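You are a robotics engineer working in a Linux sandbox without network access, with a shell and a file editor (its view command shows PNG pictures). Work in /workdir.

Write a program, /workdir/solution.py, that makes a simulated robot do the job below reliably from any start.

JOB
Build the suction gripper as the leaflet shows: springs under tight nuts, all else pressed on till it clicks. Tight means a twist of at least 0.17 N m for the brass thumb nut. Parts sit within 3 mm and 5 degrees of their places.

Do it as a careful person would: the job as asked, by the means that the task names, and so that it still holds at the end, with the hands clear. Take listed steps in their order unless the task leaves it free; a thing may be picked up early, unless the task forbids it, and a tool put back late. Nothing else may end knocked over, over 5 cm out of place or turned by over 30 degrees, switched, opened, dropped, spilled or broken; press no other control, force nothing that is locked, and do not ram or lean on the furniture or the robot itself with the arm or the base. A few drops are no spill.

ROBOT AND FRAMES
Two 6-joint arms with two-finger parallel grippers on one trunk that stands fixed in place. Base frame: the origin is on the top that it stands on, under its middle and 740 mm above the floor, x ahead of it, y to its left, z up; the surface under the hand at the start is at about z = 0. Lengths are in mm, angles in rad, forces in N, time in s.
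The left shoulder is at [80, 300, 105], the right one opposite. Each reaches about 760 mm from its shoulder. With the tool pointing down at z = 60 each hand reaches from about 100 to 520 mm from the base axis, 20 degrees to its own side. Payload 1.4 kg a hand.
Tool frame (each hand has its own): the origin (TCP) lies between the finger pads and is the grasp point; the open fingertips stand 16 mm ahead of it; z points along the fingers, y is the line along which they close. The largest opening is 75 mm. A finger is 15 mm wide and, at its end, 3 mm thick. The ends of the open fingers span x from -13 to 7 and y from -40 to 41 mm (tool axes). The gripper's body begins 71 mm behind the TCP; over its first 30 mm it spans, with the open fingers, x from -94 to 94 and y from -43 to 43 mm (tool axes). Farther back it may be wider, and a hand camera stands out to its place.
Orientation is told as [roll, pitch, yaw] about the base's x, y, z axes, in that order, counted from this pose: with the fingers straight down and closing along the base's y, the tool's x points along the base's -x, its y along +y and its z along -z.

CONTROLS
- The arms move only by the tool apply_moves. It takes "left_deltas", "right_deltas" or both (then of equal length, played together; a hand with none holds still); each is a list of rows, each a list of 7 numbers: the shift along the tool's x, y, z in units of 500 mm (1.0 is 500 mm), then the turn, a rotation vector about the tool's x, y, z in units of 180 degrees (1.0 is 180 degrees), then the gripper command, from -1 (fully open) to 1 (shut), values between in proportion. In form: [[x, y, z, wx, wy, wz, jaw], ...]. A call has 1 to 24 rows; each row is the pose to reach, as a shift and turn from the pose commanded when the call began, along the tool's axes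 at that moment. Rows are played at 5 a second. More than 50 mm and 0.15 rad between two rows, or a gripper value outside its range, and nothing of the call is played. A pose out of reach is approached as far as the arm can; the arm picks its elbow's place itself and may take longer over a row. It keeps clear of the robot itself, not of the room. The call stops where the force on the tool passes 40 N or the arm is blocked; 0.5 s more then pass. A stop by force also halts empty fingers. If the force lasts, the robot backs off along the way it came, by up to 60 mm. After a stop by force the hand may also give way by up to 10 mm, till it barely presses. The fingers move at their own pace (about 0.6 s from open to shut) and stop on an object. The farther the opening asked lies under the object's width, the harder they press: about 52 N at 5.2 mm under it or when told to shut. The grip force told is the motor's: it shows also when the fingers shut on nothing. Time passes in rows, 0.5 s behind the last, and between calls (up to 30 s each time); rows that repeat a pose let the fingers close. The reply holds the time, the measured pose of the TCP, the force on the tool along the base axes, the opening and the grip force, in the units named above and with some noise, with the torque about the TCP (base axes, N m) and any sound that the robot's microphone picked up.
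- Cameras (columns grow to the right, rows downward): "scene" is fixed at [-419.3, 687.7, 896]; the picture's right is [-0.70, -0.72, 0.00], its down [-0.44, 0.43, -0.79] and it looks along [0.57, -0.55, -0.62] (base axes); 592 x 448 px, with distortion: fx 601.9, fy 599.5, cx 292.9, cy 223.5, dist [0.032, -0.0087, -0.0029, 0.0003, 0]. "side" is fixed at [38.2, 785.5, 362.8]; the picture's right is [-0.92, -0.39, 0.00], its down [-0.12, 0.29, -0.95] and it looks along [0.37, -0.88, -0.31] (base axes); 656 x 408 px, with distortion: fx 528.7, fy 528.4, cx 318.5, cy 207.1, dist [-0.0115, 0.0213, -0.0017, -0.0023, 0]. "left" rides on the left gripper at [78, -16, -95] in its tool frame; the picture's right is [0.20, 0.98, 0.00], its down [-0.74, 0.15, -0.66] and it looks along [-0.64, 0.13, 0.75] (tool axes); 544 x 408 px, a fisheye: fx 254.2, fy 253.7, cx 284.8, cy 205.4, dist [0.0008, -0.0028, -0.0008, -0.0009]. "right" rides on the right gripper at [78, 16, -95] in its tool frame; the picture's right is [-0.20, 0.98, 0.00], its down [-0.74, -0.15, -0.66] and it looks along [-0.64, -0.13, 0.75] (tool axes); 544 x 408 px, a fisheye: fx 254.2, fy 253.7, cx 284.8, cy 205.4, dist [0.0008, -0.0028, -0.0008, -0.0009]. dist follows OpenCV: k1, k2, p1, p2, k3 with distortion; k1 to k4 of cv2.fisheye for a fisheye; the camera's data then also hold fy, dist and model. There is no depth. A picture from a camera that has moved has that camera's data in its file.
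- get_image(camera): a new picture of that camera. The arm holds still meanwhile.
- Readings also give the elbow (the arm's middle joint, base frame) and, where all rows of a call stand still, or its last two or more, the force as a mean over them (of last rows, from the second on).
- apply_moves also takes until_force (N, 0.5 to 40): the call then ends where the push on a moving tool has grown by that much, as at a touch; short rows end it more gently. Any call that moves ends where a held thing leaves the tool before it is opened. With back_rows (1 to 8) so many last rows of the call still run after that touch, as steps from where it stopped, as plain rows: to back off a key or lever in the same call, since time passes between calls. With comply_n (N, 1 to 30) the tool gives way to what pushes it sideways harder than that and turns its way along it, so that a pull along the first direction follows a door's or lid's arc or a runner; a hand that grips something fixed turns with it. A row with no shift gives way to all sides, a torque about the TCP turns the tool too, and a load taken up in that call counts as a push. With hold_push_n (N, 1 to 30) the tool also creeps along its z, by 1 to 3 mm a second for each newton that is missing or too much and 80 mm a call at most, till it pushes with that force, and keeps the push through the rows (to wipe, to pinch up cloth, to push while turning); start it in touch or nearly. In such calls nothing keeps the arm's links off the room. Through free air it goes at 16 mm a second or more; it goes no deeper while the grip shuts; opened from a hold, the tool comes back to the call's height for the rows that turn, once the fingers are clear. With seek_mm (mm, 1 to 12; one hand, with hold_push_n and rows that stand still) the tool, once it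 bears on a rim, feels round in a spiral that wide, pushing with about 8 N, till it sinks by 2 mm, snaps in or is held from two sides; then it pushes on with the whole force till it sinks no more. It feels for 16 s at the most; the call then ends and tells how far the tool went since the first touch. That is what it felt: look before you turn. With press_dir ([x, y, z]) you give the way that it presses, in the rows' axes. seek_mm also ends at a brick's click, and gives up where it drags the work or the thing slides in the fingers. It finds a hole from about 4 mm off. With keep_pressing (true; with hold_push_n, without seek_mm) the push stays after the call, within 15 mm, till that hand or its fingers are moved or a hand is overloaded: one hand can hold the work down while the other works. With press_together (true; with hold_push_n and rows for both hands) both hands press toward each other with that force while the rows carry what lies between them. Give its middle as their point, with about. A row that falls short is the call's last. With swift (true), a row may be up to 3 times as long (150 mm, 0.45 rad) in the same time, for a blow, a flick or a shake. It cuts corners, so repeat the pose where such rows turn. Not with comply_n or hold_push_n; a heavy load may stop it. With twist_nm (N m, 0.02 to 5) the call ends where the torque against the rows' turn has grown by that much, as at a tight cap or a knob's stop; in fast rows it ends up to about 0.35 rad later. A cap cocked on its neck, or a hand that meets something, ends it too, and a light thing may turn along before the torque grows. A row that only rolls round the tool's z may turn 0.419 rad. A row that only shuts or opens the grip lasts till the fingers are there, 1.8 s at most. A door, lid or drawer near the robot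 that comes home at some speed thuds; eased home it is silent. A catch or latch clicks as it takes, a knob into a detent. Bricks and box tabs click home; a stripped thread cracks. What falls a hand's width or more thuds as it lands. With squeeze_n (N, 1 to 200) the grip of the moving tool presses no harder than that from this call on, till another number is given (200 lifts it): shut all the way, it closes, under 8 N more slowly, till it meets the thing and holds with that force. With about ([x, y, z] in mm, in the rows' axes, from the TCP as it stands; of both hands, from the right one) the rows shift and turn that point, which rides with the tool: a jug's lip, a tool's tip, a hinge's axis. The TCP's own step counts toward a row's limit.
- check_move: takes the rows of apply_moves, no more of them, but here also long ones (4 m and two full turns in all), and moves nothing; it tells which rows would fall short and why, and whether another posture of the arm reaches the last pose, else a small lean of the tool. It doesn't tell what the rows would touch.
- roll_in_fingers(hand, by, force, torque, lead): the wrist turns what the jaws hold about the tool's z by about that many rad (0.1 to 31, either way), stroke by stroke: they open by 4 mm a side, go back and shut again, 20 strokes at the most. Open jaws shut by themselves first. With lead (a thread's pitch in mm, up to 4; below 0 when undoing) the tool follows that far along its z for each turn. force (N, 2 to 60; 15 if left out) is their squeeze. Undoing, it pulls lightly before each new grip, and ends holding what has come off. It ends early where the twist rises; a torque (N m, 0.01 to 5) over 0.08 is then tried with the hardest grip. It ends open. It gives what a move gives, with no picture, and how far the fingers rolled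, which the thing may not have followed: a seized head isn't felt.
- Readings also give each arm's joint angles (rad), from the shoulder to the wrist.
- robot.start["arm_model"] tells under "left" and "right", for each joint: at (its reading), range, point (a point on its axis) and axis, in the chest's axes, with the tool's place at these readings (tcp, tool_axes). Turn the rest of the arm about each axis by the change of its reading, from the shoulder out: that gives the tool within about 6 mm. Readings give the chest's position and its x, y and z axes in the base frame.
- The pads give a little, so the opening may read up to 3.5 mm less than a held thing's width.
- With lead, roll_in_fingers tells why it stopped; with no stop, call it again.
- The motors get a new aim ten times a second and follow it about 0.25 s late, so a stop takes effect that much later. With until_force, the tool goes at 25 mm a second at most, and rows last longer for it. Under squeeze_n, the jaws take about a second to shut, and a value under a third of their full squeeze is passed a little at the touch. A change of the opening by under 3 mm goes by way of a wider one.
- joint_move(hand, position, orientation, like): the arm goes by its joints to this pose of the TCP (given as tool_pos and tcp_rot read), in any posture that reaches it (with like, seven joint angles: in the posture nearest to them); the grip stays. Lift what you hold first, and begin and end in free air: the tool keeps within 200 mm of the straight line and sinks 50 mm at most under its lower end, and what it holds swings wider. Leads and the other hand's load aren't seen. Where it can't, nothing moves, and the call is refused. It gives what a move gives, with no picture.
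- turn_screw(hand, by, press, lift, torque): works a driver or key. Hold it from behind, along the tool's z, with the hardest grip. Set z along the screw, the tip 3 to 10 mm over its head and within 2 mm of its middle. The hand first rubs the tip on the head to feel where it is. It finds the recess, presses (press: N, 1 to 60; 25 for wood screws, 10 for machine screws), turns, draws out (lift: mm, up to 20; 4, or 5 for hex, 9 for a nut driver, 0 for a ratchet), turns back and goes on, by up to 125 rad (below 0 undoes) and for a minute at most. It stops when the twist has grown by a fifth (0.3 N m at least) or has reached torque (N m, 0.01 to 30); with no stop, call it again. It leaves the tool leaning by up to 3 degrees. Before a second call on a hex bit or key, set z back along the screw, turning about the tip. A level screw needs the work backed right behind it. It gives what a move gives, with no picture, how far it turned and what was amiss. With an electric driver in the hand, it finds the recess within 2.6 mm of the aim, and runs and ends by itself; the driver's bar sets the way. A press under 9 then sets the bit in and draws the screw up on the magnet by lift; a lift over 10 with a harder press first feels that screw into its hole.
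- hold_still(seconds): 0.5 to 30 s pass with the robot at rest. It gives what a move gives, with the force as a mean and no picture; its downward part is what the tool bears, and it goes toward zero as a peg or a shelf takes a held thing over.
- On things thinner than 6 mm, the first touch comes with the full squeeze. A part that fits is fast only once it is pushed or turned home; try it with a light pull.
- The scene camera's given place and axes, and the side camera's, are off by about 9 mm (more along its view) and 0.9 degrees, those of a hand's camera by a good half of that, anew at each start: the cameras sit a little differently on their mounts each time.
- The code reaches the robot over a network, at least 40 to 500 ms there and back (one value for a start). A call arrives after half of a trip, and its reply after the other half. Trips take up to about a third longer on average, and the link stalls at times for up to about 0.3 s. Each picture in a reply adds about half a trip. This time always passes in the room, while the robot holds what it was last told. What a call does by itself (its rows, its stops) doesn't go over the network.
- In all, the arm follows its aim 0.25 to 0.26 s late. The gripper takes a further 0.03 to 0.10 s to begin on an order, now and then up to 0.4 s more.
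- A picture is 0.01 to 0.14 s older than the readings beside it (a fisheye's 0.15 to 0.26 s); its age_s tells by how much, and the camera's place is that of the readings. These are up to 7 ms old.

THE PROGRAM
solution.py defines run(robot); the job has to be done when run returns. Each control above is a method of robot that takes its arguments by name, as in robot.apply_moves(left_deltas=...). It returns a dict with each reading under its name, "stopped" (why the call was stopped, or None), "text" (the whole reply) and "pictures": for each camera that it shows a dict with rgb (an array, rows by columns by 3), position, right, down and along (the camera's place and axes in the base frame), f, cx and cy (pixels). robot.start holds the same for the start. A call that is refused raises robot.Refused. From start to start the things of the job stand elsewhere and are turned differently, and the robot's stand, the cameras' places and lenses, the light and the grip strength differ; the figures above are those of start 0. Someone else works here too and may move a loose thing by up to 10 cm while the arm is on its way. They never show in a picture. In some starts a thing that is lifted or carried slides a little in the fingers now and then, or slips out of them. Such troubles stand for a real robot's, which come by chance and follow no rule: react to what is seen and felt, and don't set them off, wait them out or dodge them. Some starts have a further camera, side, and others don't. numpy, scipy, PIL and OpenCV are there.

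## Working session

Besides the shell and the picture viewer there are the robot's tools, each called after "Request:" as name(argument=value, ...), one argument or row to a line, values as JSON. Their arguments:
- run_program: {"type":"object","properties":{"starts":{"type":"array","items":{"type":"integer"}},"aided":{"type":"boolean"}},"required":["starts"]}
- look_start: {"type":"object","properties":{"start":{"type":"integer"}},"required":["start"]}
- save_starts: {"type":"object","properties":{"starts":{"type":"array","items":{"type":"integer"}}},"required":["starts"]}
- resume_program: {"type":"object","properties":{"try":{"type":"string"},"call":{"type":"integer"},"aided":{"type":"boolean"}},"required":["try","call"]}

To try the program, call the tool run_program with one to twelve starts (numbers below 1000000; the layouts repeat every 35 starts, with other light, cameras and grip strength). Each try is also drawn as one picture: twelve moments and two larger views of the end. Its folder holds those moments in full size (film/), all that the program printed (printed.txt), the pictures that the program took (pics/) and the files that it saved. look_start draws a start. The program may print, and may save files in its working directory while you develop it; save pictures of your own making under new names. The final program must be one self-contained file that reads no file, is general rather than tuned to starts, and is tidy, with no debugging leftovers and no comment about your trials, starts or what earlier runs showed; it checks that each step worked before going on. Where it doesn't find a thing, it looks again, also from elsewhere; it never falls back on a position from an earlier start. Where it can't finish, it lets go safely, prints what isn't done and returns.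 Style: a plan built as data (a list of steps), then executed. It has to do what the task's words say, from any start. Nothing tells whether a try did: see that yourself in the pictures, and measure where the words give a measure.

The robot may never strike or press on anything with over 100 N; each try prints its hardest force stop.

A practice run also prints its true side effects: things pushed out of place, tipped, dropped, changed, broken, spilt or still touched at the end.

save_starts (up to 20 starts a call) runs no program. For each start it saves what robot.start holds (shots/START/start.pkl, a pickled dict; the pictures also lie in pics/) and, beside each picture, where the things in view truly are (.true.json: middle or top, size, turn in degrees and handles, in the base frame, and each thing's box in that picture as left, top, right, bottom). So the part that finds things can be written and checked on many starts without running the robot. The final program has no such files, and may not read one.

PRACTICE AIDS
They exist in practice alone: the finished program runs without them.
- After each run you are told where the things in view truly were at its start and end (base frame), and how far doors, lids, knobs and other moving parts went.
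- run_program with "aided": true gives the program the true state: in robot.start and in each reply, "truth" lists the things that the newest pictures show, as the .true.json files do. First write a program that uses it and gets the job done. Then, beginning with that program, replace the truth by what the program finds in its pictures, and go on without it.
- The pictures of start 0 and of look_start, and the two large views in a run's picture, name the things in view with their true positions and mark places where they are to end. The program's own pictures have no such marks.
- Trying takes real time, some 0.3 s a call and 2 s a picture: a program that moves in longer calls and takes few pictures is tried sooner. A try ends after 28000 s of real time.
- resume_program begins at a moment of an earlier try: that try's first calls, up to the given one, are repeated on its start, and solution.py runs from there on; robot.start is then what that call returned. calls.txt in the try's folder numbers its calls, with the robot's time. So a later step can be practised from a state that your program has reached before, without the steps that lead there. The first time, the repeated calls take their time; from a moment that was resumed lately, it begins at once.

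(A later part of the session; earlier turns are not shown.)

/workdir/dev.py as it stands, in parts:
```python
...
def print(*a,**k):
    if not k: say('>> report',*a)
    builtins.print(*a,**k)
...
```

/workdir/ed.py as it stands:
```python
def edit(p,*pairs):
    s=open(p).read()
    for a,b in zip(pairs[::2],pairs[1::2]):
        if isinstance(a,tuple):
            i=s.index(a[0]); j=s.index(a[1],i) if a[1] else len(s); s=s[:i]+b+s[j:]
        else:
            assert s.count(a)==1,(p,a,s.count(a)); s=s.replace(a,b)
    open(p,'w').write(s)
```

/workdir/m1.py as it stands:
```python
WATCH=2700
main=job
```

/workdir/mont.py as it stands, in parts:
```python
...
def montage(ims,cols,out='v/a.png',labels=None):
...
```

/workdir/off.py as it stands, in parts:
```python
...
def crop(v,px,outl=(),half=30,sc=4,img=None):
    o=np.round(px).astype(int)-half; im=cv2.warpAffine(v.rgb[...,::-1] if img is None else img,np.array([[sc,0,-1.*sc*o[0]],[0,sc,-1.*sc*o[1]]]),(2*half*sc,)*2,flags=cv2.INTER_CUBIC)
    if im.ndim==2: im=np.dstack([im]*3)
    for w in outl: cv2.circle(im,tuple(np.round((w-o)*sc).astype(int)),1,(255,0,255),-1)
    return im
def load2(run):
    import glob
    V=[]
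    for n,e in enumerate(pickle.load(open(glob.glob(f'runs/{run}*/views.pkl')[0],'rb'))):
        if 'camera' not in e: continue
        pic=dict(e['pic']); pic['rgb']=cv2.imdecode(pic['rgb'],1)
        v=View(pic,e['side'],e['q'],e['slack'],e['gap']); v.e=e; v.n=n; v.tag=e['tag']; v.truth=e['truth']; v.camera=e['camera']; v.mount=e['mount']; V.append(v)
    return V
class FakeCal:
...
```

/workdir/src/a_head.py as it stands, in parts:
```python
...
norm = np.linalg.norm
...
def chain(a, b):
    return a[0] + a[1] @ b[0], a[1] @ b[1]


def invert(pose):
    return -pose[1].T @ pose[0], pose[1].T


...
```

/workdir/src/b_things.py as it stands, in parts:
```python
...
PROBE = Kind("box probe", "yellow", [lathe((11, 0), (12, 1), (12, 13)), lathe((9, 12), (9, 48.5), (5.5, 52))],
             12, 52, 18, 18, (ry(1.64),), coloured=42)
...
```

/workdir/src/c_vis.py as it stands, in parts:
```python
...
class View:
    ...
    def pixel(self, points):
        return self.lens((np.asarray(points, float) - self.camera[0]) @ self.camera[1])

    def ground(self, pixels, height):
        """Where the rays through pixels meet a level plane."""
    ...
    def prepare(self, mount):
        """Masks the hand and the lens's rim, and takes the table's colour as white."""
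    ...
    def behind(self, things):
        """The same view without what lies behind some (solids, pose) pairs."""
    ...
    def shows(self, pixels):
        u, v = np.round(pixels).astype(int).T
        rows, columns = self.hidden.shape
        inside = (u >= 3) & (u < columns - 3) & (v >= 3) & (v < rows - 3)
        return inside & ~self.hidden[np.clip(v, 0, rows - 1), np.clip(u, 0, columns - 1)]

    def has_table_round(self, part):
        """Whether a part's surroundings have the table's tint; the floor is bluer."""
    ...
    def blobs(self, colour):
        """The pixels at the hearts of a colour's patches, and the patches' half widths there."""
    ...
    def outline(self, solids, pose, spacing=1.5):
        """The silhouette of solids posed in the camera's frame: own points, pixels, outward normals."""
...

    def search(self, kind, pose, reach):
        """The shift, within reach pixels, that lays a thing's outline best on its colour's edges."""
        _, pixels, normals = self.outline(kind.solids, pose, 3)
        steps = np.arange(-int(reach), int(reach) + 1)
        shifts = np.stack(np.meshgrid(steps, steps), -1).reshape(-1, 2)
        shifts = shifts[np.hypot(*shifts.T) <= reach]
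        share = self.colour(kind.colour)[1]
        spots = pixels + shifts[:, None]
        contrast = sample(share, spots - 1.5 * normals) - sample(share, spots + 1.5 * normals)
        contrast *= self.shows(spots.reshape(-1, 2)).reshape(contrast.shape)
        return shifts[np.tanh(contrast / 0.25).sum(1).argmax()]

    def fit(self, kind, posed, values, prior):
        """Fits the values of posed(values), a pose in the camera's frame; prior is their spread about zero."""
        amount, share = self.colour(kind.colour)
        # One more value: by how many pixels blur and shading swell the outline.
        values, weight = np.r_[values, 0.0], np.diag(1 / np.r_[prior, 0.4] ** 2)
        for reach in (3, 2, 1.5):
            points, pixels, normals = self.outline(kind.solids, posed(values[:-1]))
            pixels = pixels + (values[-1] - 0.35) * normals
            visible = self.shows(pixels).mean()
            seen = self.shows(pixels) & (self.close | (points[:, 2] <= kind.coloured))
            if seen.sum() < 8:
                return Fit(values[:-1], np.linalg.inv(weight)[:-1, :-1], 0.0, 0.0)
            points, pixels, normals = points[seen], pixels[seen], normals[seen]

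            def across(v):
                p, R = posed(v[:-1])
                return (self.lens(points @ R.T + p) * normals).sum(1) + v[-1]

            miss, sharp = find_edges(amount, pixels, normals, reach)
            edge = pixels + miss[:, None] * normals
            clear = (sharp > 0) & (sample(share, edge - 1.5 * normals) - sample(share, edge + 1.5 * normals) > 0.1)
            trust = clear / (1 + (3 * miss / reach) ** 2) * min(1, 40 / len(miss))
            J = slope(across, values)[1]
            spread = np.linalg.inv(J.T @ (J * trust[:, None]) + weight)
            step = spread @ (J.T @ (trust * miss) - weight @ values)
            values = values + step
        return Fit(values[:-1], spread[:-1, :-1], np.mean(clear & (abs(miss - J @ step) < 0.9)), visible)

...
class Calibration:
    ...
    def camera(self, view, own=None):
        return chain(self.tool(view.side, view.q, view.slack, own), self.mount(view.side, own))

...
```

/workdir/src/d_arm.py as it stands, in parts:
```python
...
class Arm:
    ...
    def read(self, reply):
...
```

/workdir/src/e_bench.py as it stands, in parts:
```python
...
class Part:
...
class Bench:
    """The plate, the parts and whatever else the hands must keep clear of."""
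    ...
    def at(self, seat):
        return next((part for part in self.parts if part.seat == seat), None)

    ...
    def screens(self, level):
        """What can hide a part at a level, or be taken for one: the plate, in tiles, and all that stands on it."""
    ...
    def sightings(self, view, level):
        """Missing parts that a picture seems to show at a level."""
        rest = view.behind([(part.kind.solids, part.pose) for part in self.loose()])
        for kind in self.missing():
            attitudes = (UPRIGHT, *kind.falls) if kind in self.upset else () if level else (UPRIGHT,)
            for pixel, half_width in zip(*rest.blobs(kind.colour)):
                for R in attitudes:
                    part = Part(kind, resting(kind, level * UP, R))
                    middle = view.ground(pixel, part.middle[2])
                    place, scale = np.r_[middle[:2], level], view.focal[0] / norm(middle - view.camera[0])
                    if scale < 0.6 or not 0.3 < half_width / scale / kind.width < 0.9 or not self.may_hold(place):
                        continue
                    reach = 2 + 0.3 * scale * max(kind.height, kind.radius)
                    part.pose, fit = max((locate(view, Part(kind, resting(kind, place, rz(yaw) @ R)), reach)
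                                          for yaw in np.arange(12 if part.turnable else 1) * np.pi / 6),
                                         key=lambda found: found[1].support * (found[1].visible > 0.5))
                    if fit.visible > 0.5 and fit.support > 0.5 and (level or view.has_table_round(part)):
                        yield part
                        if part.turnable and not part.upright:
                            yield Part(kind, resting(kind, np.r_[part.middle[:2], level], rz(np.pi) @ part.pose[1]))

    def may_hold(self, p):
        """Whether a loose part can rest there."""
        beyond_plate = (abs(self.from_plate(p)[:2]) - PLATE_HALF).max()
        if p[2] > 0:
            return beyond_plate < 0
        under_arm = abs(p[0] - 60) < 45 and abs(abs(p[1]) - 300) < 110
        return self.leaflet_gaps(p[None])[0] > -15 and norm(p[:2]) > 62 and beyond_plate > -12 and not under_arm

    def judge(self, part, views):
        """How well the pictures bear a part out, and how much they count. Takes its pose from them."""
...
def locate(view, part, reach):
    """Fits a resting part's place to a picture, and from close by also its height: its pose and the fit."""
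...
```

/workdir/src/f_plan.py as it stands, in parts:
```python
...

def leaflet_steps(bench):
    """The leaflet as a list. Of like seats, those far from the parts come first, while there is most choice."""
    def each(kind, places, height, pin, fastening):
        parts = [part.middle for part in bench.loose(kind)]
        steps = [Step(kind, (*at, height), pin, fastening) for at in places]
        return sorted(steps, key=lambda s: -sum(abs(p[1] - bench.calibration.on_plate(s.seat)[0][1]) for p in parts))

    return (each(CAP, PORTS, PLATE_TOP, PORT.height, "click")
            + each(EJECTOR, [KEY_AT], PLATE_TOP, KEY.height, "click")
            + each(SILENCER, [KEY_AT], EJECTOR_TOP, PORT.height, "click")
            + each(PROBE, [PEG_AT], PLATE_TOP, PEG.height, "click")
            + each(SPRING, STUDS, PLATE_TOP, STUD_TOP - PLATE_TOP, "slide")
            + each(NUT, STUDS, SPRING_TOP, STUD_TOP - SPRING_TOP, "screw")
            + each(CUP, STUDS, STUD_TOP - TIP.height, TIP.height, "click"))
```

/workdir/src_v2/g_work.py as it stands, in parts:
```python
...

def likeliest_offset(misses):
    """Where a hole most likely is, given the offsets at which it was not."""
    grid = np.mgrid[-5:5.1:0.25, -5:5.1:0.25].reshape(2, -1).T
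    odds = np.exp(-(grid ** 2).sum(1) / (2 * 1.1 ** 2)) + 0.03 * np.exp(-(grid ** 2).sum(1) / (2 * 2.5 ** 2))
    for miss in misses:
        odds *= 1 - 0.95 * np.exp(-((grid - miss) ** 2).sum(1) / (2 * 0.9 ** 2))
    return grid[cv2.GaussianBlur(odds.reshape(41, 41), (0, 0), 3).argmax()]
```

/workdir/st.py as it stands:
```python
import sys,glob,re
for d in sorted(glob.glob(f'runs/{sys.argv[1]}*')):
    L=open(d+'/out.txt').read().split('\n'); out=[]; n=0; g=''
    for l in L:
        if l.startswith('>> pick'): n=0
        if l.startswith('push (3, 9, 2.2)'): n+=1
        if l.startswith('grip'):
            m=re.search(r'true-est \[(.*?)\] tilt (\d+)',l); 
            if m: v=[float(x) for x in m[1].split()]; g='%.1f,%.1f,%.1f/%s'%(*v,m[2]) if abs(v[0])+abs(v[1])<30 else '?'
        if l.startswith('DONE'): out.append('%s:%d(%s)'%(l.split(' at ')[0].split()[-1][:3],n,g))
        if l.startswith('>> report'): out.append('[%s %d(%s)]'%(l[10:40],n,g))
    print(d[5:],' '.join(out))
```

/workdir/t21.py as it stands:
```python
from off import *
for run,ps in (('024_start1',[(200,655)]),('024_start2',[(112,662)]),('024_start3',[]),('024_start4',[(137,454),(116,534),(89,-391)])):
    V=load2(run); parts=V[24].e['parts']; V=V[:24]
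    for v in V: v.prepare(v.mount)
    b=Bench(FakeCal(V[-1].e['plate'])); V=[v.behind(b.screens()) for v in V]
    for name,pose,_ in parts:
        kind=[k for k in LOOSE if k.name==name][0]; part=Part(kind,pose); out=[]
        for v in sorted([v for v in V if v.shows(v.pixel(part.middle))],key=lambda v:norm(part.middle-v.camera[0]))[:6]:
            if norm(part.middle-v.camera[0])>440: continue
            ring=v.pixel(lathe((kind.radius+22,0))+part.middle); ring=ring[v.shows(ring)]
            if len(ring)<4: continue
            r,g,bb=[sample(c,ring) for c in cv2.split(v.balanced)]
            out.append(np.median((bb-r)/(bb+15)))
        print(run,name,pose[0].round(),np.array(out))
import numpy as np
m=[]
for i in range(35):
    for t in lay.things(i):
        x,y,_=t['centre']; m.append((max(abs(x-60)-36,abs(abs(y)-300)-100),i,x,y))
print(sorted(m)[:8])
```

Request:
run_program(
  starts=[1,8,2,11],
  aided=true,
)

```text
start 1: the program ran to its end; ended at 160 s after 81 calls; force stops 0; side effects: sg blank0 is still touched; picture: runs/026_start1/film.png
truly, at the start (base frame, mm): spring middle [466.0, 208.0, 13.0], turned 15.0 degrees; spring middle [436.0, -118.0, 13.0], turned 51.0 degrees; spring middle [280.0, 68.0, 13.0], turned 86.0 degrees; spring middle [584.0, 118.0, 13.0], turned 143.0 degrees; vacuum ejector middle [320.0, 276.0, 16.0], turned 107.0 degrees; silencer middle [191.0, 99.0, 13.0], turned -55.0 degrees; box probe middle [459.0, 52.0, 26.0], turned -119.0 degrees; blanking cap middle [200.0, -225.0, 9.0], turned -160.0 degrees; blanking cap middle [601.0, -368.0, 9.0], turned -21.0 degrees; brass thumb nut middle [374.0, -213.0, 8.0], turned 110.0 degrees; suction cup middle [335.0, -380.0, 19.0], turned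 -152.0 degrees; brass thumb nut middle [537.0, 348.0, 8.0], turned 20.0 degrees; suction cup middle [432.0, -240.0, 19.0], turned 87.0 degrees; brass thumb nut middle [479.0, -110.0, 8.0], turned 159.0 degrees; suction cup middle [544.0, -117.0, 19.0], turned 74.0 degrees; brass thumb nut middle [388.0, 235.0, 8.0], turned 148.0 degrees
truly, at the end (base frame, mm): spring middle [466.0, 208.0, 13.0], turned 15.0 degrees; spring middle [436.0, -118.0, 13.0], turned 51.0 degrees; spring middle [280.0, 68.0, 13.0], turned 86.0 degrees; spring middle [584.0, 118.0, 13.0], turned 143.0 degrees; vacuum ejector middle [320.0, 276.0, 16.0], turned 107.0 degrees; silencer middle [191.0, 99.0, 13.0], turned -55.0 degrees; box probe middle [459.0, 52.0, 26.0], turned -119.0 degrees; blanking cap middle [389.0, -52.0, 79.0], turned -81.0 degrees; blanking cap middle [601.0, -368.0, 9.0], turned -21.0 degrees; brass thumb nut middle [374.0, -213.0, 8.0], turned 110.0 degrees; suction cup middle [335.0, -380.0, 19.0], turned -152.0 degrees; brass thumb nut middle [537.0, 348.0, 8.0], turned 20.0 degrees; suction cup middle [432.0, -240.0, 19.0], turned 87.0 degrees; brass thumb nut middle [479.0, -110.0, 8.0], turned 159.0 degrees; suction cup middle [544.0, -117.0, 19.0], turned 74.0 degrees; brass thumb nut middle [388.0, 235.0, 8.0], turned 148.0 degrees
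Trying again, as the blanking cap does not show between the fingers.

start 8: the program ran to its end; ended at 150 s after 78 calls; force stops 0; side effects: sg blank0 is still touched; picture: runs/026_start8/film.png
truly, at the start (base frame, mm): spring middle [523.0, 68.0, 13.0], turned -116.0 degrees; spring middle [242.0, -239.0, 13.0], turned 28.0 degrees; spring middle [489.0, -75.0, 13.0], turned -83.0 degrees; spring middle [291.0, 36.0, 13.0], turned 172.0 degrees; vacuum ejector middle [451.0, -221.0, 16.0], turned -172.0 degrees; silencer middle [561.0, -20.0, 13.0], turned -12.0 degrees; box probe middle [457.0, -697.0, 26.0], turned -163.0 degrees; blanking cap middle [514.0, -117.0, 9.0], turned 175.0 degrees; blanking cap middle [415.0, -615.0, 9.0], turned -89.0 degrees; brass thumb nut middle [345.0, -114.0, 8.0], turned -48.0 degrees; suction cup middle [313.0, -410.0, 19.0], turned 155.0 degrees; brass thumb nut middle [420.0, -400.0, 8.0], turned 22.0 degrees; suction cup middle [272.0, -104.0, 19.0], turned 80.0 degrees; brass thumb nut middle [436.0, -104.0, 8.0], turned 133.0 degrees; suction cup middle [160.0, -439.0, 19.0], turned 139.0 degrees; brass thumb nut middle [434.0, 163.0, 8.0], turned 73.0 degrees
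truly, at the end (base frame, mm): spring middle [523.0, 68.0, 13.0], turned -116.0 degrees; spring middle [242.0, -239.0, 13.0], turned 28.0 degrees; spring middle [489.0, -75.0, 13.0], turned -83.0 degrees; spring middle [291.0, 36.0, 13.0], turned 172.0 degrees; vacuum ejector middle [451.0, -221.0, 16.0], turned -172.0 degrees; silencer middle [561.0, -20.0, 13.0], turned -12.0 degrees; box probe middle [457.0, -697.0, 26.0], turned -163.0 degrees; blanking cap middle [389.0, -250.0, 82.0], turned 162.0 degrees; blanking cap middle [474.0, -646.0, 9.0], turned -94.0 degrees; brass thumb nut middle [345.0, -114.0, 8.0], turned -48.0 degrees; suction cup middle [313.0, -410.0, 19.0], turned 155.0 degrees; brass thumb nut middle [420.0, -400.0, 8.0], turned 22.0 degrees; suction cup middle [272.0, -104.0, 19.0], turned 80.0 degrees; brass thumb nut middle [436.0, -104.0, 8.0], turned 133.0 degrees; suction cup middle [160.0, -439.0, 19.0], turned 139.0 degrees; brass thumb nut middle [434.0, 163.0, 8.0], turned 73.0 degrees
Trying again, as the blanking cap is no longer where it was.

start 2: the program ran to its end; ended at 106 s after 63 calls; force stops 0; side effects: sg blank1 is still touched; picture: runs/026_start2/film.png
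truly, at the start (base frame, mm): spring middle [410.0, 406.0, 13.0], turned -8.0 degrees; spring middle [393.0, 109.0, 13.0], turned 73.0 degrees; spring middle [330.0, 165.0, 13.0], turned 88.0 degrees; spring middle [328.0, 229.0, 13.0], turned -128.0 degrees; vacuum ejector middle [400.0, 302.0, 16.0], turned -56.0 degrees; silencer middle [196.0, 284.0, 13.0], turned -19.0 degrees; box probe middle [492.0, -41.0, 26.0], turned 23.0 degrees; blanking cap middle [508.0, -295.0, 9.0], turned -149.0 degrees; blanking cap middle [284.0, -366.0, 9.0], turned 89.0 degrees; brass thumb nut middle [422.0, 180.0, 8.0], turned -92.0 degrees; suction cup middle [325.0, -287.0, 19.0], turned 148.0 degrees; brass thumb nut middle [308.0, 109.0, 8.0], turned 40.0 degrees; suction cup middle [514.0, -503.0, 19.0], turned -139.0 degrees; brass thumb nut middle [486.0, 65.0, 8.0], turned 76.0 degrees; suction cup middle [430.0, -183.0, 19.0], turned -171.0 degrees; brass thumb nut middle [576.0, 247.0, 8.0], turned -36.0 degrees
truly, at the end (base frame, mm): spring middle [410.0, 406.0, 13.0], turned -8.0 degrees; spring middle [393.0, 109.0, 13.0], turned 73.0 degrees; spring middle [330.0, 165.0, 13.0], turned 88.0 degrees; spring middle [328.0, 229.0, 13.0], turned -128.0 degrees; vacuum ejector middle [400.0, 302.0, 16.0], turned -56.0 degrees; silencer middle [196.0, 284.0, 13.0], turned -19.0 degrees; box probe middle [492.0, -41.0, 26.0], turned 23.0 degrees; blanking cap middle [508.0, -295.0, 9.0], turned -149.0 degrees; blanking cap middle [391.0, -50.0, 82.0], turned 143.0 degrees; brass thumb nut middle [422.0, 180.0, 8.0], turned -92.0 degrees; suction cup middle [325.0, -287.0, 19.0], turned 148.0 degrees; brass thumb nut middle [308.0, 109.0, 8.0], turned 40.0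 degrees; suction cup middle [514.0, -503.0, 19.0], turned -139.0 degrees; brass thumb nut middle [486.0, 65.0, 8.0], turned 76.0 degrees; suction cup middle [430.0, -183.0, 19.0], turned -171.0 degrees; brass thumb nut middle [576.0, 247.0, 8.0], turned -36.0 degrees

start 11: the program ran to its end; ended at 101 s after 61 calls; force stops 0; side effects: sg blank0 is still touched; picture: runs/026_start11/film.png
truly, at the start (base frame, mm): spring middle [513.0, 426.0, 13.0], turned -50.0 degrees; spring middle [520.0, 357.0, 13.0], turned 154.0 degrees; spring middle [453.0, 466.0, 13.0], turned 137.0 degrees; spring middle [363.0, 586.0, 13.0], turned 158.0 degrees; vacuum ejector middle [272.0, 550.0, 16.0], turned 88.0 degrees; silencer middle [486.0, 152.0, 13.0], turned -128.0 degrees; box probe middle [449.0, 314.0, 26.0], turned -22.0 degrees; blanking cap middle [447.0, 141.0, 9.0], turned 176.0 degrees; blanking cap middle [335.0, -152.0, 9.0], turned 33.0 degrees; brass thumb nut middle [489.0, 218.0, 8.0], turned -89.0 degrees; suction cup middle [186.0, -16.0, 19.0], turned -19.0 degrees; brass thumb nut middle [396.0, 436.0, 8.0], turned 94.0 degrees; suction cup middle [326.0, 281.0, 19.0], turned -107.0 degrees; brass thumb nut middle [352.0, 343.0, 8.0], turned 123.0 degrees; suction cup middle [196.0, 119.0, 19.0], turned -117.0 degrees; brass thumb nut middle [383.0, 528.0, 8.0], turned 35.0 degrees
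truly, at the end (base frame, mm): spring middle [513.0, 426.0, 13.0], turned -50.0 degrees; spring middle [520.0, 357.0, 13.0], turned 154.0 degrees; spring middle [453.0, 466.0, 13.0], turned 137.0 degrees; spring middle [363.0, 586.0, 13.0], turned 158.0 degrees; vacuum ejector middle [272.0, 550.0, 16.0], turned 88.0 degrees; silencer middle [486.0, 152.0, 13.0], turned -128.0 degrees; box probe middle [449.0, 314.0, 26.0], turned -22.0 degrees; blanking cap middle [288.0, 151.0, 82.0], turned 142.0 degrees; blanking cap middle [335.0, -152.0, 9.0], turned 33.0 degrees; brass thumb nut middle [489.0, 218.0, 8.0], turned -89.0 degrees; suction cup middle [186.0, -16.0, 19.0], turned -19.0 degrees; brass thumb nut middle [396.0, 436.0, 8.0], turned 94.0 degrees; suction cup middle [326.0, 281.0, 19.0], turned -107.0 degrees; brass thumb nut middle [352.0, 343.0, 8.0], turned 123.0 degrees; suction cup middle [196.0, 119.0, 19.0], turned -117.0 degrees; brass thumb nut middle [383.0, 528.0, 8.0], turned 35.0 degrees
```

```bash
cd /workdir; tail -8 runs/026_start2/out.txt | cut -c1-200; grep -h COUNT runs/026*/out.txt; grep -E "^(>>|look|carry|found)" runs/026_start1/out.txt | sed -n 26,60p | cut -c1-160;  grep -E "^(>>|carry|found)" runs/026_start8/out.txt | cut -c1-160
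```

```text
    self.dab(step, self.press if step.fastening == "click" else self.lower)
    ~~~~~~~~^^^^^^^^^^^^^^^^^^^^^^^^^^^^^^^^^^^^^^^^^^^^^^^^^^^^^^^^^^^^^^^
  File "solution.py", line 1644, in dab
    offset = likeliest_offset(misses)
             ^^^^^^^^^^^^^^^^
NameError: name 'likeliest_offset' is not defined

END 75s cpu 8
COUNT [2, 1, 1, 1, 4, 4, 4]
COUNT [2, 1, 1, 1, 4, 4, 4]
COUNT [2, 1, 1, 1, 4, 4, 4]
COUNT [2, 1, 1, 0, 4, 4, 4]
>> fetch blanking cap at (50, 0) on the plate 62s cpu 7
carry right blanking cap [ 200.88 -227.5    -0.  ] cost 0.2 lean 0.10 38 [389.29 -49.74  50.  ] True
>> pick 63s cpu 8
look 24 approach 2 [-0.39 -0.42 -0.17]
look 25 approach 1 [-0.12 -0.17 -0.37]
>> report Trying again, as the blanking cap does not show between the fingers.
>> recover 72s cpu 8
>> study 73s cpu 8
look 26 pictures 3 [ 0.15 -0.09 -0.53]
look 27 pictures 1 [ 0.08 -0.03  0.05]
look 28 pictures 1 [-0.02  0.01  0.12]
look 29 pictures 0 [-0.  0.  0.]
look 30 pictures 1 [ 0.09 -0.32 -0.37]
>> fetch blanking cap at (50, 0) on the plate 86s cpu 9
carry right blanking cap [ 185.92 -293.58    0.  ] cost 0.4 lean -0.00 38 [389.25 -49.8   50.  ] True
>> pick 87s cpu 10
look 31 approach 0 [-0.  0.  0.]
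look 32 approach 0 [-0.  0.  0.]
look 33 pick 0 [-0.  0.  0.]
>> put_on blanking cap at (50, 0) on the plate 97s cpu 10
look 34 check_grip 6 [ 0.08 -1.   -1.54]
>> survey 0s cpu 0
>> fetch blanking cap at (50, 0) on the plate 74s cpu 9
carry right blanking cap [ 415.38 -613.53   -0.  ] cost 0.4 lean 0.10 38 [ 388.93 -250.09   50.  ] True
>> pick 75s cpu 9
>> report Trying again, as the blanking cap is no longer where it was.
>> recover 81s cpu 9
>> fetch blanking cap at (50, 0) on the plate 81s cpu 9
carry right blanking cap [ 512.91 -116.01   -0.  ] cost 0.7 lean 0.20 38 [ 388.93 -250.09   50.  ] True
>> pick 82s cpu 10
>> put_on blanking cap at (50, 0) on the plate 90s cpu 10
```

```bash
cd /workdir; python3 - <<'E'
from ed import edit
edit('src/f_plan.py','def leaflet_steps(bench):','''def likeliest_offset(misses):
    """Where a hole most likely is, given the offsets at which it was not."""
    grid = np.mgrid[-5:5.1:0.25, -5:5.1:0.25].reshape(2, -1).T
    odds = np.exp(-(grid ** 2).sum(1) / (2 * 1.1 ** 2)) + 0.03 * np.exp(-(grid ** 2).sum(1) / (2 * 2.5 ** 2))
    for miss in misses:
        odds *= 1 - 0.95 * np.exp(-((grid - miss) ** 2).sum(1) / (2 * 0.9 ** 2))
    return grid[cv2.GaussianBlur(odds.reshape(41, 41), (0, 0), 3).argmax()]


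def leaflet_steps(bench):''')
open('t21.py','w').write('''from off import *
V=load2('026_start8')[:24]; b=Bench(FakeCal(V[-1].e['plate'])); ims=[];lab=[]
p=Part(PROBE,(np.array([457.,-697,0]),np.eye(3)))
for v in V:
    v.prepare(v.mount); far=norm(p.middle-v.camera[0])
    if v.shows(v.pixel(p.middle)) and far<560:
        pose,f=locate(v,p,6); q=Part(PROBE,pose); px,hw=v.blobs('yellow'); d=norm(px-v.pixel(p.middle),axis=1)
        print(v.n,round(far),f.support,f.visible,v.has_table_round(q),d.min(),hw[d.argmin()]/(254/far)/18)
        ims.append(crop(v,v.pixel(p.middle),v.outline(PROBE.solids,chain(invert(v.camera),pose),3)[1],60,3)); lab.append(str(v.n))
montage(ims,4,labels=lab)
''')
E
timeout 100 python3 t21.py
```

```text
7 447 0.972972972972973 1.0 True 7.411288509788172 0.7243286002446946
12 512 1.0 1.0 True 10.747203642422702 0.6787594160185965
13 362 0.9565217391304348 1.0 True 10.98506408428085 0.6941689781362816
19 521 1.0 1.0 True 5.95516660048312 0.7499442926163138
```

```bash
cd /workdir; cat >> t21.py <<'E'
v=V[13].behind(b.screens(0))
for s in b.sightings(v,0.):
    if norm(s.middle-p.middle)<60: print(s.kind.name,s.middle,b.judge(s,V))
print(b.may_hold(p.pose[0]))
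E
timeout 100 python3 t21.py
```

```text
7 447 0.972972972972973 1.0 True 7.411288509788172 0.7243286002446946
12 512 1.0 1.0 True 10.747203642422702 0.6787594160185965
13 362 0.9565217391304348 1.0 True 10.98506408428085 0.6941689781362816
19 521 1.0 1.0 True 5.95516660048312 0.7499442926163138
brass thumb nut [ 451.7  -690.96    8.  ] (np.float64(0.609132634965997), np.float64(0.6662502325126953))
True
```

```bash
cd /workdir; cat >> t21.py <<'E'
px,hw=v.blobs('yellow'); i=norm(px-v.pixel(p.middle),axis=1).argmin(); m=v.ground(px[i],26); print(m,hw[i]/(254/norm(m-v.camera[0]))/18)
for r in(13,16,19):
    pose,f=locate(v,Part(PROBE,(m*(1,1,0),np.eye(3))),r); print(pose[0],f.support)
E
timeout 100 python3 t21.py | tail -4
```

```text
[ 442.04 -679.13   26.  ] 0.6603813519098574
[ 448.23 -685.74    0.  ] 0.41304347826086957
[ 448.23 -685.74    0.  ] 0.41304347826086957
[ 448.23 -685.74    0.  ] 0.41304347826086957
```

```bash
cd /workdir; python3 - <<'E'
from ed import edit
edit('src/c_vis.py','''        _, pixels, normals = self.outline(kind.solids, pose, 3)
        steps''','''        points, pixels, normals = self.outline(kind.solids, pose, 3)
        steps''','''.reshape(contrast.shape)
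''','''.reshape(contrast.shape) & self.telling(kind, points)
''','''(self.close | (points[:, 2] <= kind.coloured))''','''self.telling(kind, points)''',
'''    def search(self, kind, pose, reach):''','''    def telling(self, kind, points):
        """Which points of a thing's outline show in its colour's maps."""
        return self.close | (points[:, 2] <= kind.coloured)

    def search(self, kind, pose, reach):''')
edit('src/e_bench.py','reach = 2 + 0.3 * scale','reach = 2 + 0.4 * scale')
E
timeout 100 python3 t21.py | tail -7; sh mk.sh m1.py; cat > names.py <<'E'
import ast,builtins,sys
t=ast.parse(open(sys.argv[1]).read()); d=set(dir(builtins)); u=set(); at=set()
for n in ast.walk(t):
    if isinstance(n,ast.Name): (u if isinstance(n.ctx,ast.Load) else d).add(n.id)
    elif isinstance(n,(ast.FunctionDef,ast.ClassDef)): d.add(n.name)
    elif isinstance(n,ast.arg): d.add(n.arg)
    elif isinstance(n,ast.alias): d.add((n.asname or n.name).split('.')[0])
    elif isinstance(n,ast.ExceptHandler) and n.name: d.add(n.name)
    elif isinstance(n,ast.Attribute) and isinstance(n.ctx,ast.Load): at.add(n.attr)
print('undefined',u-d); print('unused',d-u-at-set(dir(builtins)))
E
cat src/*.py > /tmp/s.py; python3 names.py /tmp/s.py
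```

```text
box probe [ 453.36 -692.84   26.  ] (np.float64(0.9782608695652174), np.float64(0.7041679045402488))
brass thumb nut [ 451.7  -690.96    8.  ] (np.float64(0.609132634965997), np.float64(0.6662502325126953))
True
[ 442.04 -679.13   26.  ] 0.6603813519098574
[ 453.36 -692.84    0.  ] 0.9565217391304348
[ 453.36 -692.84    0.  ] 0.9565217391304348
[ 453.36 -692.84    0.  ] 0.9565217391304348
undefined set()
unused {'__init__', '_', '__str__'}
```

Request:
run_program(
  starts=[1,8,2,11],
  aided=true,
)

```text
start 1: the program ran to its end; ended at 2055 s after 982 calls; force stops 0; side effects: none; picture: runs/027_start1/film.png
truly, at the start (base frame, mm): spring middle [466.0, 208.0, 13.0], turned 15.0 degrees; spring middle [436.0, -118.0, 13.0], turned 51.0 degrees; spring middle [280.0, 68.0, 13.0], turned 86.0 degrees; spring middle [584.0, 118.0, 13.0], turned 143.0 degrees; vacuum ejector middle [320.0, 276.0, 16.0], turned 107.0 degrees; silencer middle [191.0, 99.0, 13.0], turned -55.0 degrees; box probe middle [459.0, 52.0, 26.0], turned -119.0 degrees; blanking cap middle [200.0, -225.0, 9.0], turned -160.0 degrees; blanking cap middle [601.0, -368.0, 9.0], turned -21.0 degrees; brass thumb nut middle [374.0, -213.0, 8.0], turned 110.0 degrees; suction cup middle [335.0, -380.0, 19.0], turned -152.0 degrees; brass thumb nut middle [537.0, 348.0, 8.0], turned 20.0 degrees; suction cup middle [432.0, -240.0, 19.0], turned 87.0 degrees; brass thumb nut middle [479.0, -110.0, 8.0], turned 159.0 degrees; suction cup middle [544.0, -117.0, 19.0], turned 74.0 degrees; brass thumb nut middle [388.0, 235.0, 8.0], turned 148.0 degrees
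truly, at the end (base frame, mm): spring middle [295.0, 36.0, 63.0], turned -17.0 degrees; spring middle [384.0, -135.0, 63.0], turned -6.0 degrees; spring middle [295.0, -135.0, 63.0], turned 23.0 degrees; spring middle [385.0, 35.0, 63.0], turned 97.0 degrees; vacuum ejector middle [340.0, -26.0, 66.0], turned 90.0 degrees; silencer middle [340.0, -26.0, 87.0], turned -82.0 degrees; box probe middle [340.0, -88.0, 76.0], turned -141.0 degrees; blanking cap middle [390.0, -50.0, 59.0], turned -115.0 degrees; blanking cap middle [290.0, -50.0, 59.0], turned 22.0 degrees; brass thumb nut middle [295.0, -135.0, 84.0], turned 127.0 degrees; suction cup middle [384.0, -135.0, 113.0], turned -109.0 degrees; brass thumb nut middle [295.0, 35.0, 84.0], turned -54.0 degrees; suction cup middle [385.0, 35.0, 113.0], turned 123.0 degrees; brass thumb nut middle [385.0, -135.0, 84.0], turned 166.0 degrees; suction cup middle [295.0, -135.0, 113.0], turned 79.0 degrees; brass thumb nut middle [385.0, 35.0, 84.0], turned 99.0 degrees
Trying again, as the spring does not show between the fingers.
Trying again, as the nut did not come tight.
The gripper is built.

start 8: the program ran to its end; ended at 1415 s after 690 calls; force stops 0; side effects: none; picture: runs/027_start8/film.png
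truly, at the start (base frame, mm): spring middle [523.0, 68.0, 13.0], turned -116.0 degrees; spring middle [242.0, -239.0, 13.0], turned 28.0 degrees; spring middle [489.0, -75.0, 13.0], turned -83.0 degrees; spring middle [291.0, 36.0, 13.0], turned 172.0 degrees; vacuum ejector middle [451.0, -221.0, 16.0], turned -172.0 degrees; silencer middle [561.0, -20.0, 13.0], turned -12.0 degrees; box probe middle [457.0, -697.0, 26.0], turned -163.0 degrees; blanking cap middle [514.0, -117.0, 9.0], turned 175.0 degrees; blanking cap middle [415.0, -615.0, 9.0], turned -89.0 degrees; brass thumb nut middle [345.0, -114.0, 8.0], turned -48.0 degrees; suction cup middle [313.0, -410.0, 19.0], turned 155.0 degrees; brass thumb nut middle [420.0, -400.0, 8.0], turned 22.0 degrees; suction cup middle [272.0, -104.0, 19.0], turned 80.0 degrees; brass thumb nut middle [436.0, -104.0, 8.0], turned 133.0 degrees; suction cup middle [160.0, -439.0, 19.0], turned 139.0 degrees; brass thumb nut middle [434.0, 163.0, 8.0], turned 73.0 degrees
truly, at the end (base frame, mm): spring middle [385.0, -165.0, 63.0], turned -180.0 degrees; spring middle [295.0, -165.0, 63.0], turned 61.0 degrees; spring middle [384.0, -335.0, 63.0], turned -118.0 degrees; spring middle [295.0, -335.0, 63.0], turned 103.0 degrees; vacuum ejector middle [340.0, -226.0, 66.0], turned -90.0 degrees; silencer middle [340.0, -226.0, 87.0], turned -117.0 degrees; box probe middle [340.0, -288.0, 77.0], turned -116.0 degrees; blanking cap middle [290.0, -250.0, 59.0], turned 165.0 degrees; blanking cap middle [390.0, -250.0, 59.0], turned -37.0 degrees; brass thumb nut middle [295.0, -165.0, 84.0], turned -119.0 degrees; suction cup middle [385.0, -165.0, 113.0], turned -144.0 degrees; brass thumb nut middle [295.0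, -335.0, 84.0], turned 16.0 degrees; suction cup middle [295.0, -165.0, 113.0], turned 45.0 degrees; brass thumb nut middle [385.0, -335.0, 84.0], turned 79.0 degrees; suction cup middle [385.0, -335.0, 113.0], turned -149.0 degrees; brass thumb nut middle [385.0, -165.0, 84.0], turned -8.0 degrees
Trying again, as the silencer is no longer where it was.
Trying again, as the right arm was stopped: stopped in row 9 (right hand): the held thing left the tool; the commanded pose is now the measured one.
The gripper is built.

start 2: the program ran to its end; ended at 3536 s after 1644 calls; force stops 0; side effects: sg nut0 is still touched; picture: runs/027_start2/film.png
truly, at the start (base frame, mm): spring middle [410.0, 406.0, 13.0], turned -8.0 degrees; spring middle [393.0, 109.0, 13.0], turned 73.0 degrees; spring middle [330.0, 165.0, 13.0], turned 88.0 degrees; spring middle [328.0, 229.0, 13.0], turned -128.0 degrees; vacuum ejector middle [400.0, 302.0, 16.0], turned -56.0 degrees; silencer middle [196.0, 284.0, 13.0], turned -19.0 degrees; box probe middle [492.0, -41.0, 26.0], turned 23.0 degrees; blanking cap middle [508.0, -295.0, 9.0], turned -149.0 degrees; blanking cap middle [284.0, -366.0, 9.0], turned 89.0 degrees; brass thumb nut middle [422.0, 180.0, 8.0], turned -92.0 degrees; suction cup middle [325.0, -287.0, 19.0], turned 148.0 degrees; brass thumb nut middle [308.0, 109.0, 8.0], turned 40.0 degrees; suction cup middle [514.0, -503.0, 19.0], turned -139.0 degrees; brass thumb nut middle [486.0, 65.0, 8.0], turned 76.0 degrees; suction cup middle [430.0, -183.0, 19.0], turned -171.0 degrees; brass thumb nut middle [576.0, 247.0, 8.0], turned -36.0 degrees
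truly, at the end (base frame, mm): spring middle [385.0, 34.0, 63.0], turned -69.0 degrees; spring middle [295.0, -134.0, 63.0], turned 41.0 degrees; spring middle [384.0, -135.0, 63.0], turned 60.0 degrees; spring middle [295.0, 35.0, 63.0], turned -144.0 degrees; vacuum ejector middle [340.0, -26.0, 66.0], turned -90.0 degrees; silencer middle [340.0, -26.0, 87.0], turned -143.0 degrees; box probe middle [340.0, -88.0, 76.0], turned 29.0 degrees; blanking cap middle [290.0, -50.0, 59.0], turned -102.0 degrees; blanking cap middle [390.0, -50.0, 59.0], turned 143.0 degrees; brass thumb nut middle [290.0, 28.0, 137.0], turned -124.0 degrees; suction cup middle [325.0, -287.0, 19.0], turned 148.0 degrees; brass thumb nut middle [295.0, -135.0, 84.0], turned -2.0 degrees; suction cup middle [514.0, -503.0, 19.0], turned -139.0 degrees; brass thumb nut middle [385.0, -135.0, 84.0], turned 12.0 degrees; suction cup middle [430.0, -183.0, 19.0], turned -171.0 degrees; brass thumb nut middle [576.0, 247.0, 8.0], turned -36.0 degrees
Trying again, as the silencer has shifted in the fingers.
Trying again, as the silencer has shifted in the fingers.
Trying again, as the brass thumb nut did not go over its pin.
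Trying again, as the brass thumb nut did not go over its pin.
Trying again, as the brass thumb nut did not go over its pin.
Trying again, as the brass thumb nut did not go over its pin.
Trying again, as the brass thumb nut did not go over its pin.
Trying again, as the brass thumb nut did not go over its pin.
Trying again, as the brass thumb nut did not go over its pin.
Trying again, as the brass thumb nut did not go over its pin.
Trying again, as the brass thumb nut did not go over its pin.
Trying again, as the brass thumb nut did not go over its pin.
Trying again, as the brass thumb nut did not go over its pin.
Trying again, as the brass thumb nut did not go over its pin.
Trying again, as the brass thumb nut did not go over its pin.

start 11: the program ran to its end; ended at 3682 s after 2362 calls; force stops 0; side effects: sg nut3 is still touched; picture: runs/027_start11/film.png
truly, at the start (base frame, mm): spring middle [513.0, 426.0, 13.0], turned -50.0 degrees; spring middle [520.0, 357.0, 13.0], turned 154.0 degrees; spring middle [453.0, 466.0, 13.0], turned 137.0 degrees; spring middle [363.0, 586.0, 13.0], turned 158.0 degrees; vacuum ejector middle [272.0, 550.0, 16.0], turned 88.0 degrees; silencer middle [486.0, 152.0, 13.0], turned -128.0 degrees; box probe middle [449.0, 314.0, 26.0], turned -22.0 degrees; blanking cap middle [447.0, 141.0, 9.0], turned 176.0 degrees; blanking cap middle [335.0, -152.0, 9.0], turned 33.0 degrees; brass thumb nut middle [489.0, 218.0, 8.0], turned -89.0 degrees; suction cup middle [186.0, -16.0, 19.0], turned -19.0 degrees; brass thumb nut middle [396.0, 436.0, 8.0], turned 94.0 degrees; suction cup middle [326.0, 281.0, 19.0], turned -107.0 degrees; brass thumb nut middle [352.0, 343.0, 8.0], turned 123.0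 degrees; suction cup middle [196.0, 119.0, 19.0], turned -117.0 degrees; brass thumb nut middle [383.0, 528.0, 8.0], turned 35.0 degrees
truly, at the end (base frame, mm): spring middle [295.0, 234.0, 63.0], turned -85.0 degrees; spring middle [386.0, 235.0, 63.0], turned 135.0 degrees; spring middle [295.0, 66.0, 63.0], turned 76.0 degrees; spring middle [386.0, 64.0, 63.0], turned 69.0 degrees; vacuum ejector middle [340.0, 174.0, 66.0], turned -90.0 degrees; silencer middle [340.0, 174.0, 87.0], turned -133.0 degrees; box probe middle [340.0, 112.0, 76.0], turned -58.0 degrees; blanking cap middle [290.0, 150.0, 59.0], turned 144.0 degrees; blanking cap middle [390.0, 150.0, 59.0], turned 67.0 degrees; brass thumb nut middle [489.0, 218.0, 8.0], turned -89.0 degrees; suction cup middle [186.0, -16.0, 19.0], turned -19.0 degrees; brass thumb nut middle [396.0, 436.0, 8.0], turned 94.0 degrees; suction cup middle [326.0, 281.0, 19.0], turned -107.0 degrees; brass thumb nut middle [352.0, 343.0, 8.0], turned 123.0 degrees; suction cup middle [196.0, 119.0, 19.0], turned -117.0 degrees; brass thumb nut middle [385.0, 65.0, 84.0], turned -57.0 degrees
Trying again, as the nut did not come tight.
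Trying again, as the nut did not come tight.
Trying again, as the nut did not come tight.
Trying again, as the nut did not come tight.
Trying again, as the nut did not come tight.
Trying again, as the nut did not come tight.
Trying again, as the nut did not come tight.
Trying again, as the nut did not come tight.
```

```bash
cd /workdir; sed -i 's/l.startswith(.>> report.): out.append(.\[%s %d(%s)\].%(l\[10:40\]/XX/' /dev/null; sed -i 's/l\[10:40\]/l[31:60]/' st.py; python3 st.py 027 | cut -c1-1100; grep -A16 -m1 ">> screw" runs/027_start11/out.txt | cut -c1-260
```

```text
027_start1 cap:2(0.6,0.6,-0.2/1) cap:1(0.3,0.3,0.3/1) eje:1(-0.4,0.3,0.7/0) sil:2(1.0,0.2,-0.5/1) pro:1(2.1,-2.6,-2.4/1) spr:1(-0.0,0.5,0.1/0) [spring does not show between  0(-0.0,0.5,0.1/0)] spr:1(0.2,-0.6,-0.4/0) spr:1(0.5,-0.9,-0.6/1) spr:1(0.2,0.2,1.1/0) [nut did not come tight. 1(0.6,-0.1,-1.1/0)] nut:1(0.6,-0.1,-1.1/0) nut:1(0.1,0.4,-0.8/0) nut:2(0.4,-0.1,-0.7/0) nut:1(0.6,0.0,-0.5/1) cup:8(1.9,0.3,-0.8/0) cup:7(?) cup:11(1.4,0.3,-1.9/6) cup:4(1.5,1.1,-0.9/1) [ 4(1.5,1.1,-0.9/1)]
027_start11 cap:1(0.5,-0.4,-0.4/0) cap:1(0.9,-1.0,0.1/0) eje:1(0.1,0.5,0.8/1) sil:1(1.0,-0.3,-0.5/0) pro:1(1.5,-0.5,-1.9/0) spr:1(0.7,-0.9,0.1/0) spr:1(0.7,-0.5,-0.1/0) spr:1(-0.3,0.2,-0.1/0) spr:1(1.0,-0.2,-0.2/0) [nut did not come tight. 2(1.3,-0.4,-1.6/1)] [nut did not come tight. 2(1.3,-0.4,-1.6/1)] [nut did not come tight. 2(1.3,-0.4,-1.6/1)] [nut did not come tight. 2(1.3,-0.4,-1.6/1)] [nut did not come tight. 2(1.3,-0.4,-1.6/1)] [nut did not come tight. 2(1.3,-0.4,-1.6/1)] [nut did not come tight. 2(1.3,-0.4,-1.6/1)] [nut did not come tight. 2(1.3,-0.4,-1.6/1)]
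027_start2 cap:1(0.5,0.9,-0.6/0) cap:1(0.8,0.8,-0.1/0) eje:2(-0.3,0.2,0.6/0) [silencer has shifted in the f 0(1.5,-0.8,-1.0/0)] [silencer has shifted in the f 0(1.4,-1.1,-0.6/0)] sil:1(0.1,-0.4,-0.4/1) pro:3(0.3,0.7,-0.1/1) spr:1(-0.7,-0.5,0.3/1) spr:1(-0.6,-0.3,0.9/1) spr:1(0.9,-0.7,0.0/0) spr:1(0.0,-0.2,0.1/1) nut:1(-0.0,0.1,0.1/0) nut:1(-0.1,-0.1,0.3/1) [brass thumb nut did not go ov 26(0.1,0.5,-1.1/1)] [brass thumb nut did not go ov 26(-0.5,-0.1,-1.6/1)] [brass thumb nut did not go ov 26(0.2,-0.9,-0.2/2)] [brass thumb nut did not go ov 26(2.0,-2.3,-1.8/1)] [brass thumb nut did not go ov 26(-0.5,0.5,0.3/2)] [brass thumb nut did not go ov 26(-0.7,0.8,0.8/1)] [brass thumb nut did not go ov 26(-1.3,1.1,1.2/1)] [brass thumb nut did not go ov 26(-0.3,-0.2,0.3/0)] [brass thumb nut did not go ov 26(-0.2,0.5,0.2/1)] [brass thumb nut did not go ov 26(0.0,-0.3,0.3/0)] [brass thumb nut did not go ov 26(0.3,-0.4,-0.7/1)] [brass thumb nut did not go ov 26(0.1,-0.1,0.4/2)] [brass thumb nut did not go ov 26(0.7,-1.0,-0.7/2)]
027_start8 cap:1(1.0,-0.3,-0.2/0) cap:1(1.1,0.5,-0.5/0) eje:1(-0.4,-0.5,0.9/0) [silencer is no longer where i 0(-0.4,-0.5,0.9/0)] sil:1(1.1,0.6,-1.2/0) pro:1(1.6,-0.3,-0.5/1) spr:1(-0.1,-0.4,0.2/0) spr:1(0.2,0.2,0.4/0) spr:1(-0.5,-0.3,0.8/0) spr:1(0.5,-0.2,0.8/0) [right arm was stopped: stoppe 0(0.5,-0.2,0.8/0)] nut:1(-0.0,-0.4,-1.4/0) nut:1(-0.1,0.1,-1.2/0) nut:1(0.7,0.1,-0.2/0) nut:1(1.2,0.4,-1.2/0) cup:2(1.3,0.7,-1.8/0) cup:2(1.2,0.6,-1.7/1) cup:2(1.7,-0.4,-1.9/1) cup:1(?) [ 1(?)]
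>> screw 280s cpu 14
   follow20 l 417.0 p [380.7  62.7 126. ] lag [  5  23  14 -20  17  18] F [0.7 0.2 1.2] M [-0.03, 0.01, -0.04] gap 45.2 0.1  
look 69 screw 3 [ 0.48 -0.07 -0.69]
   follow4 l 418.6 p [382.   62.5  97.8] lag [  2  25  18 -22   1  14] F [0.1 0.2 0.5] M [0.04, 0.03, 0.02] gap 45.2 0.1  
   follow16 l 422.8 p [386.2  69.1  96.9] lag [  5  34 -12  14  -7 -16] F [-0.3  2.6  0.8] M [-0.02, 0.06, 0.04] gap 23.7 27.8  
   follow14 l 426.2 p [379.3  59.9  96.2] lag [ -5  28 -27  22   2  43] F [-2.2  0.4 -0.4] M [0.01, 0.01, -0.05] gap 44.5 0.0  
   follow16 l 430.0 p [388.7  71.2  95.4] lag [  8  34 -17  20 -25 -12] F [-0.3  2.7  0.5] M [-0.01, 0.06, -0.01] gap 24.1 33.3  
   follow14 l 433.4 p [379.1  60.1  96.2] lag [ -5  28 -26  20   3  42] F [-2.1  1.2 -1.3] M [-0.01, -0.04, -0.03] gap 44.8 0.1  
   follow16 l 437.2 p [388.9  71.2  95.5] lag [  8  30 -11  16 -26 -19] F [-0.9  3.7 -0.1] M [0.01, 0.01, 0.04] gap 24.3 32.7  
   follow14 l 440.6 p [379.4  59.7  96.5] lag [ -6  25 -21  17   1  39] F [-2.1  1.6 -1. ] M [-0.02, -0.05, -0.01] gap 45.0 0.0  
   follow16 l 444.4 p [388.9  71.5  95.8] lag [  8  31 -11  16 -27 -22] F [-1.1  4.   0.7] M [-0.05, -0.06, 0.02] gap 24.2 33.2  
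   follow14 l 447.8 p [379.3  59.6  96.1] lag [ -5  27 -25  20   3  38] F [-1.7  1.5 -1.4] M [-0.02, -0.01, -0.01] gap 44.7 0.1  
   follow16 l 451.6 p [389.   71.6  95.6] lag [  7  34 -16  21 -29 -23] F [-0.2  2.4  0.5] M [0.1, 0.18, 0.04] gap 23.7 27.9  
   follow14 l 455.0 p [380.1  59.2  97.3] lag [ -5  26 -19  18   3  38] F [-1.7  1.6 -1.6] M [-0.01, -0.01, -0.02] gap 44.7 0.0  
   follow16 l 458.8 p [389.   71.3  96.5] lag [  8  32 -10  14 -26 -19] F [-0.8  3.   0.9] M [-0.03, -0.05, 0.04] gap 23.8 33.2  
   follow14 l 462.2 p [379.7  59.8  96.8] lag [ -5  24 -18  14   1  36] F [-2.5  1.5 -1.7] M [-0.01, -0.04, -0.02] gap 44.3 0.1  
   follow16 l 466.4 p [388.7  71.2  96.2] lag [  8  33 -12  15 -25 -17] F [0.3 3.2 0.3] M [0.0, 0.02, 0.07] gap 23.8 32.1  sed: couldn't edit /dev/null: not a regular file
```

```bash
cd /workdir; n=$(grep -n -m1 "did not go over" runs/027_start2/out.txt | cut -d: -f1); head -$n runs/027_start2/out.txt | grep -E "^(>>|push|grip|look|carry)" | tail -62 | head -34 | cut -c1-170
```

```text
grip brass thumb nut [-1.59  0.1  20.87] tilt 0.2 true-est [-0.04  0.15  0.13] tilt 0 yaw 17.0
push (3, 9, 2.2) from [-1.55  0.84 24.69] off [-0.85 -0.33 18.75]
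push (3, 9, 3.5) from [-0.85 -0.33 18.75] off [-0.25 -0.19 12.68]
>> screw 378s cpu 20
look 88 screw 4 [ 0.61 -0.04  0.38]
>> fetch brass thumb nut at (45, -85) on the plate 432s cpu 20
carry right brass thumb nut [484.27  65.72   0.  ] cost 2.3 lean 0.50 45 [ 383.59 -134.67   76.  ] True
>> pick 433s cpu 21
look 89 approach 0 [-0.  0. -0.]
look 90 approach 0 [-0.  0. -0.]
look 91 pick 0 [-0.  0. -0.]
>> put_on brass thumb nut at (45, -85) on the plate 442s cpu 21
look 92 check_grip 5 [-0.79 -0.08  0.37]
grip brass thumb nut [ 1.09  0.14 20.92] tilt 0.6 true-est [-0.13 -0.12  0.32] tilt 1 yaw 29.0
push (3, 9, 2.2) from [-1.33  0.86 25.43] off [-1.91 -1.05 18.97]
push (3, 9, 3.5) from [-1.91 -1.05 18.97] off [-1.15 -0.79 10.21]
>> screw 454s cpu 22
look 93 screw 3 [ 0.75  0.04 -0.54]
>> fetch brass thumb nut at (-45, 85) on the plate 523s cpu 22
carry left brass thumb nut [420.26 187.41   0.  ] cost 0.0 lean 0.10 45 [293.28  35.38  76.  ] True
>> pick 523s cpu 22
look 94 approach 2 [ 0.96  0.58 -0.44]
look 95 approach 1 [-0.8  -0.3  -0.31]
look 96 pick 0 [-0.   -0.    0.01]
>> put_on brass thumb nut at (-45, 85) on the plate 538s cpu 23
look 97 check_grip 4 [1.56 0.46 0.66]
grip brass thumb nut [-2.93 -0.27 25.13] tilt 1.0 true-est [ 0.19 -0.83 -0.31] tilt 1 yaw -125.0
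push (3, 9, 2.2) from [-4.45 -4.2  33.47] off [-10.97  -2.61  28.81]
push (3, 9, 2.2) from [-3.74 -3.33 31.55] off [-6.5  -9.04 28.38]
push (3, 9, 2.2) from [-3.18 -1.86 30.1 ] off [-7.48 -6.87 27.7 ]
push (3, 9, 2.2) from [-2.4  -1.99 30.23] off [-5.92 -7.38 28.28]
push (3, 9, 2.2) from [-2.15 -1.53 30.25] off [-5.56 -7.52 27.88]
push (3, 9, 2.2) from [-1.11 -0.09 29.37] off [-6.29 -2.24 28.43]
look 98 check_grip 5 [-0.13  0.22 -0.68]
```

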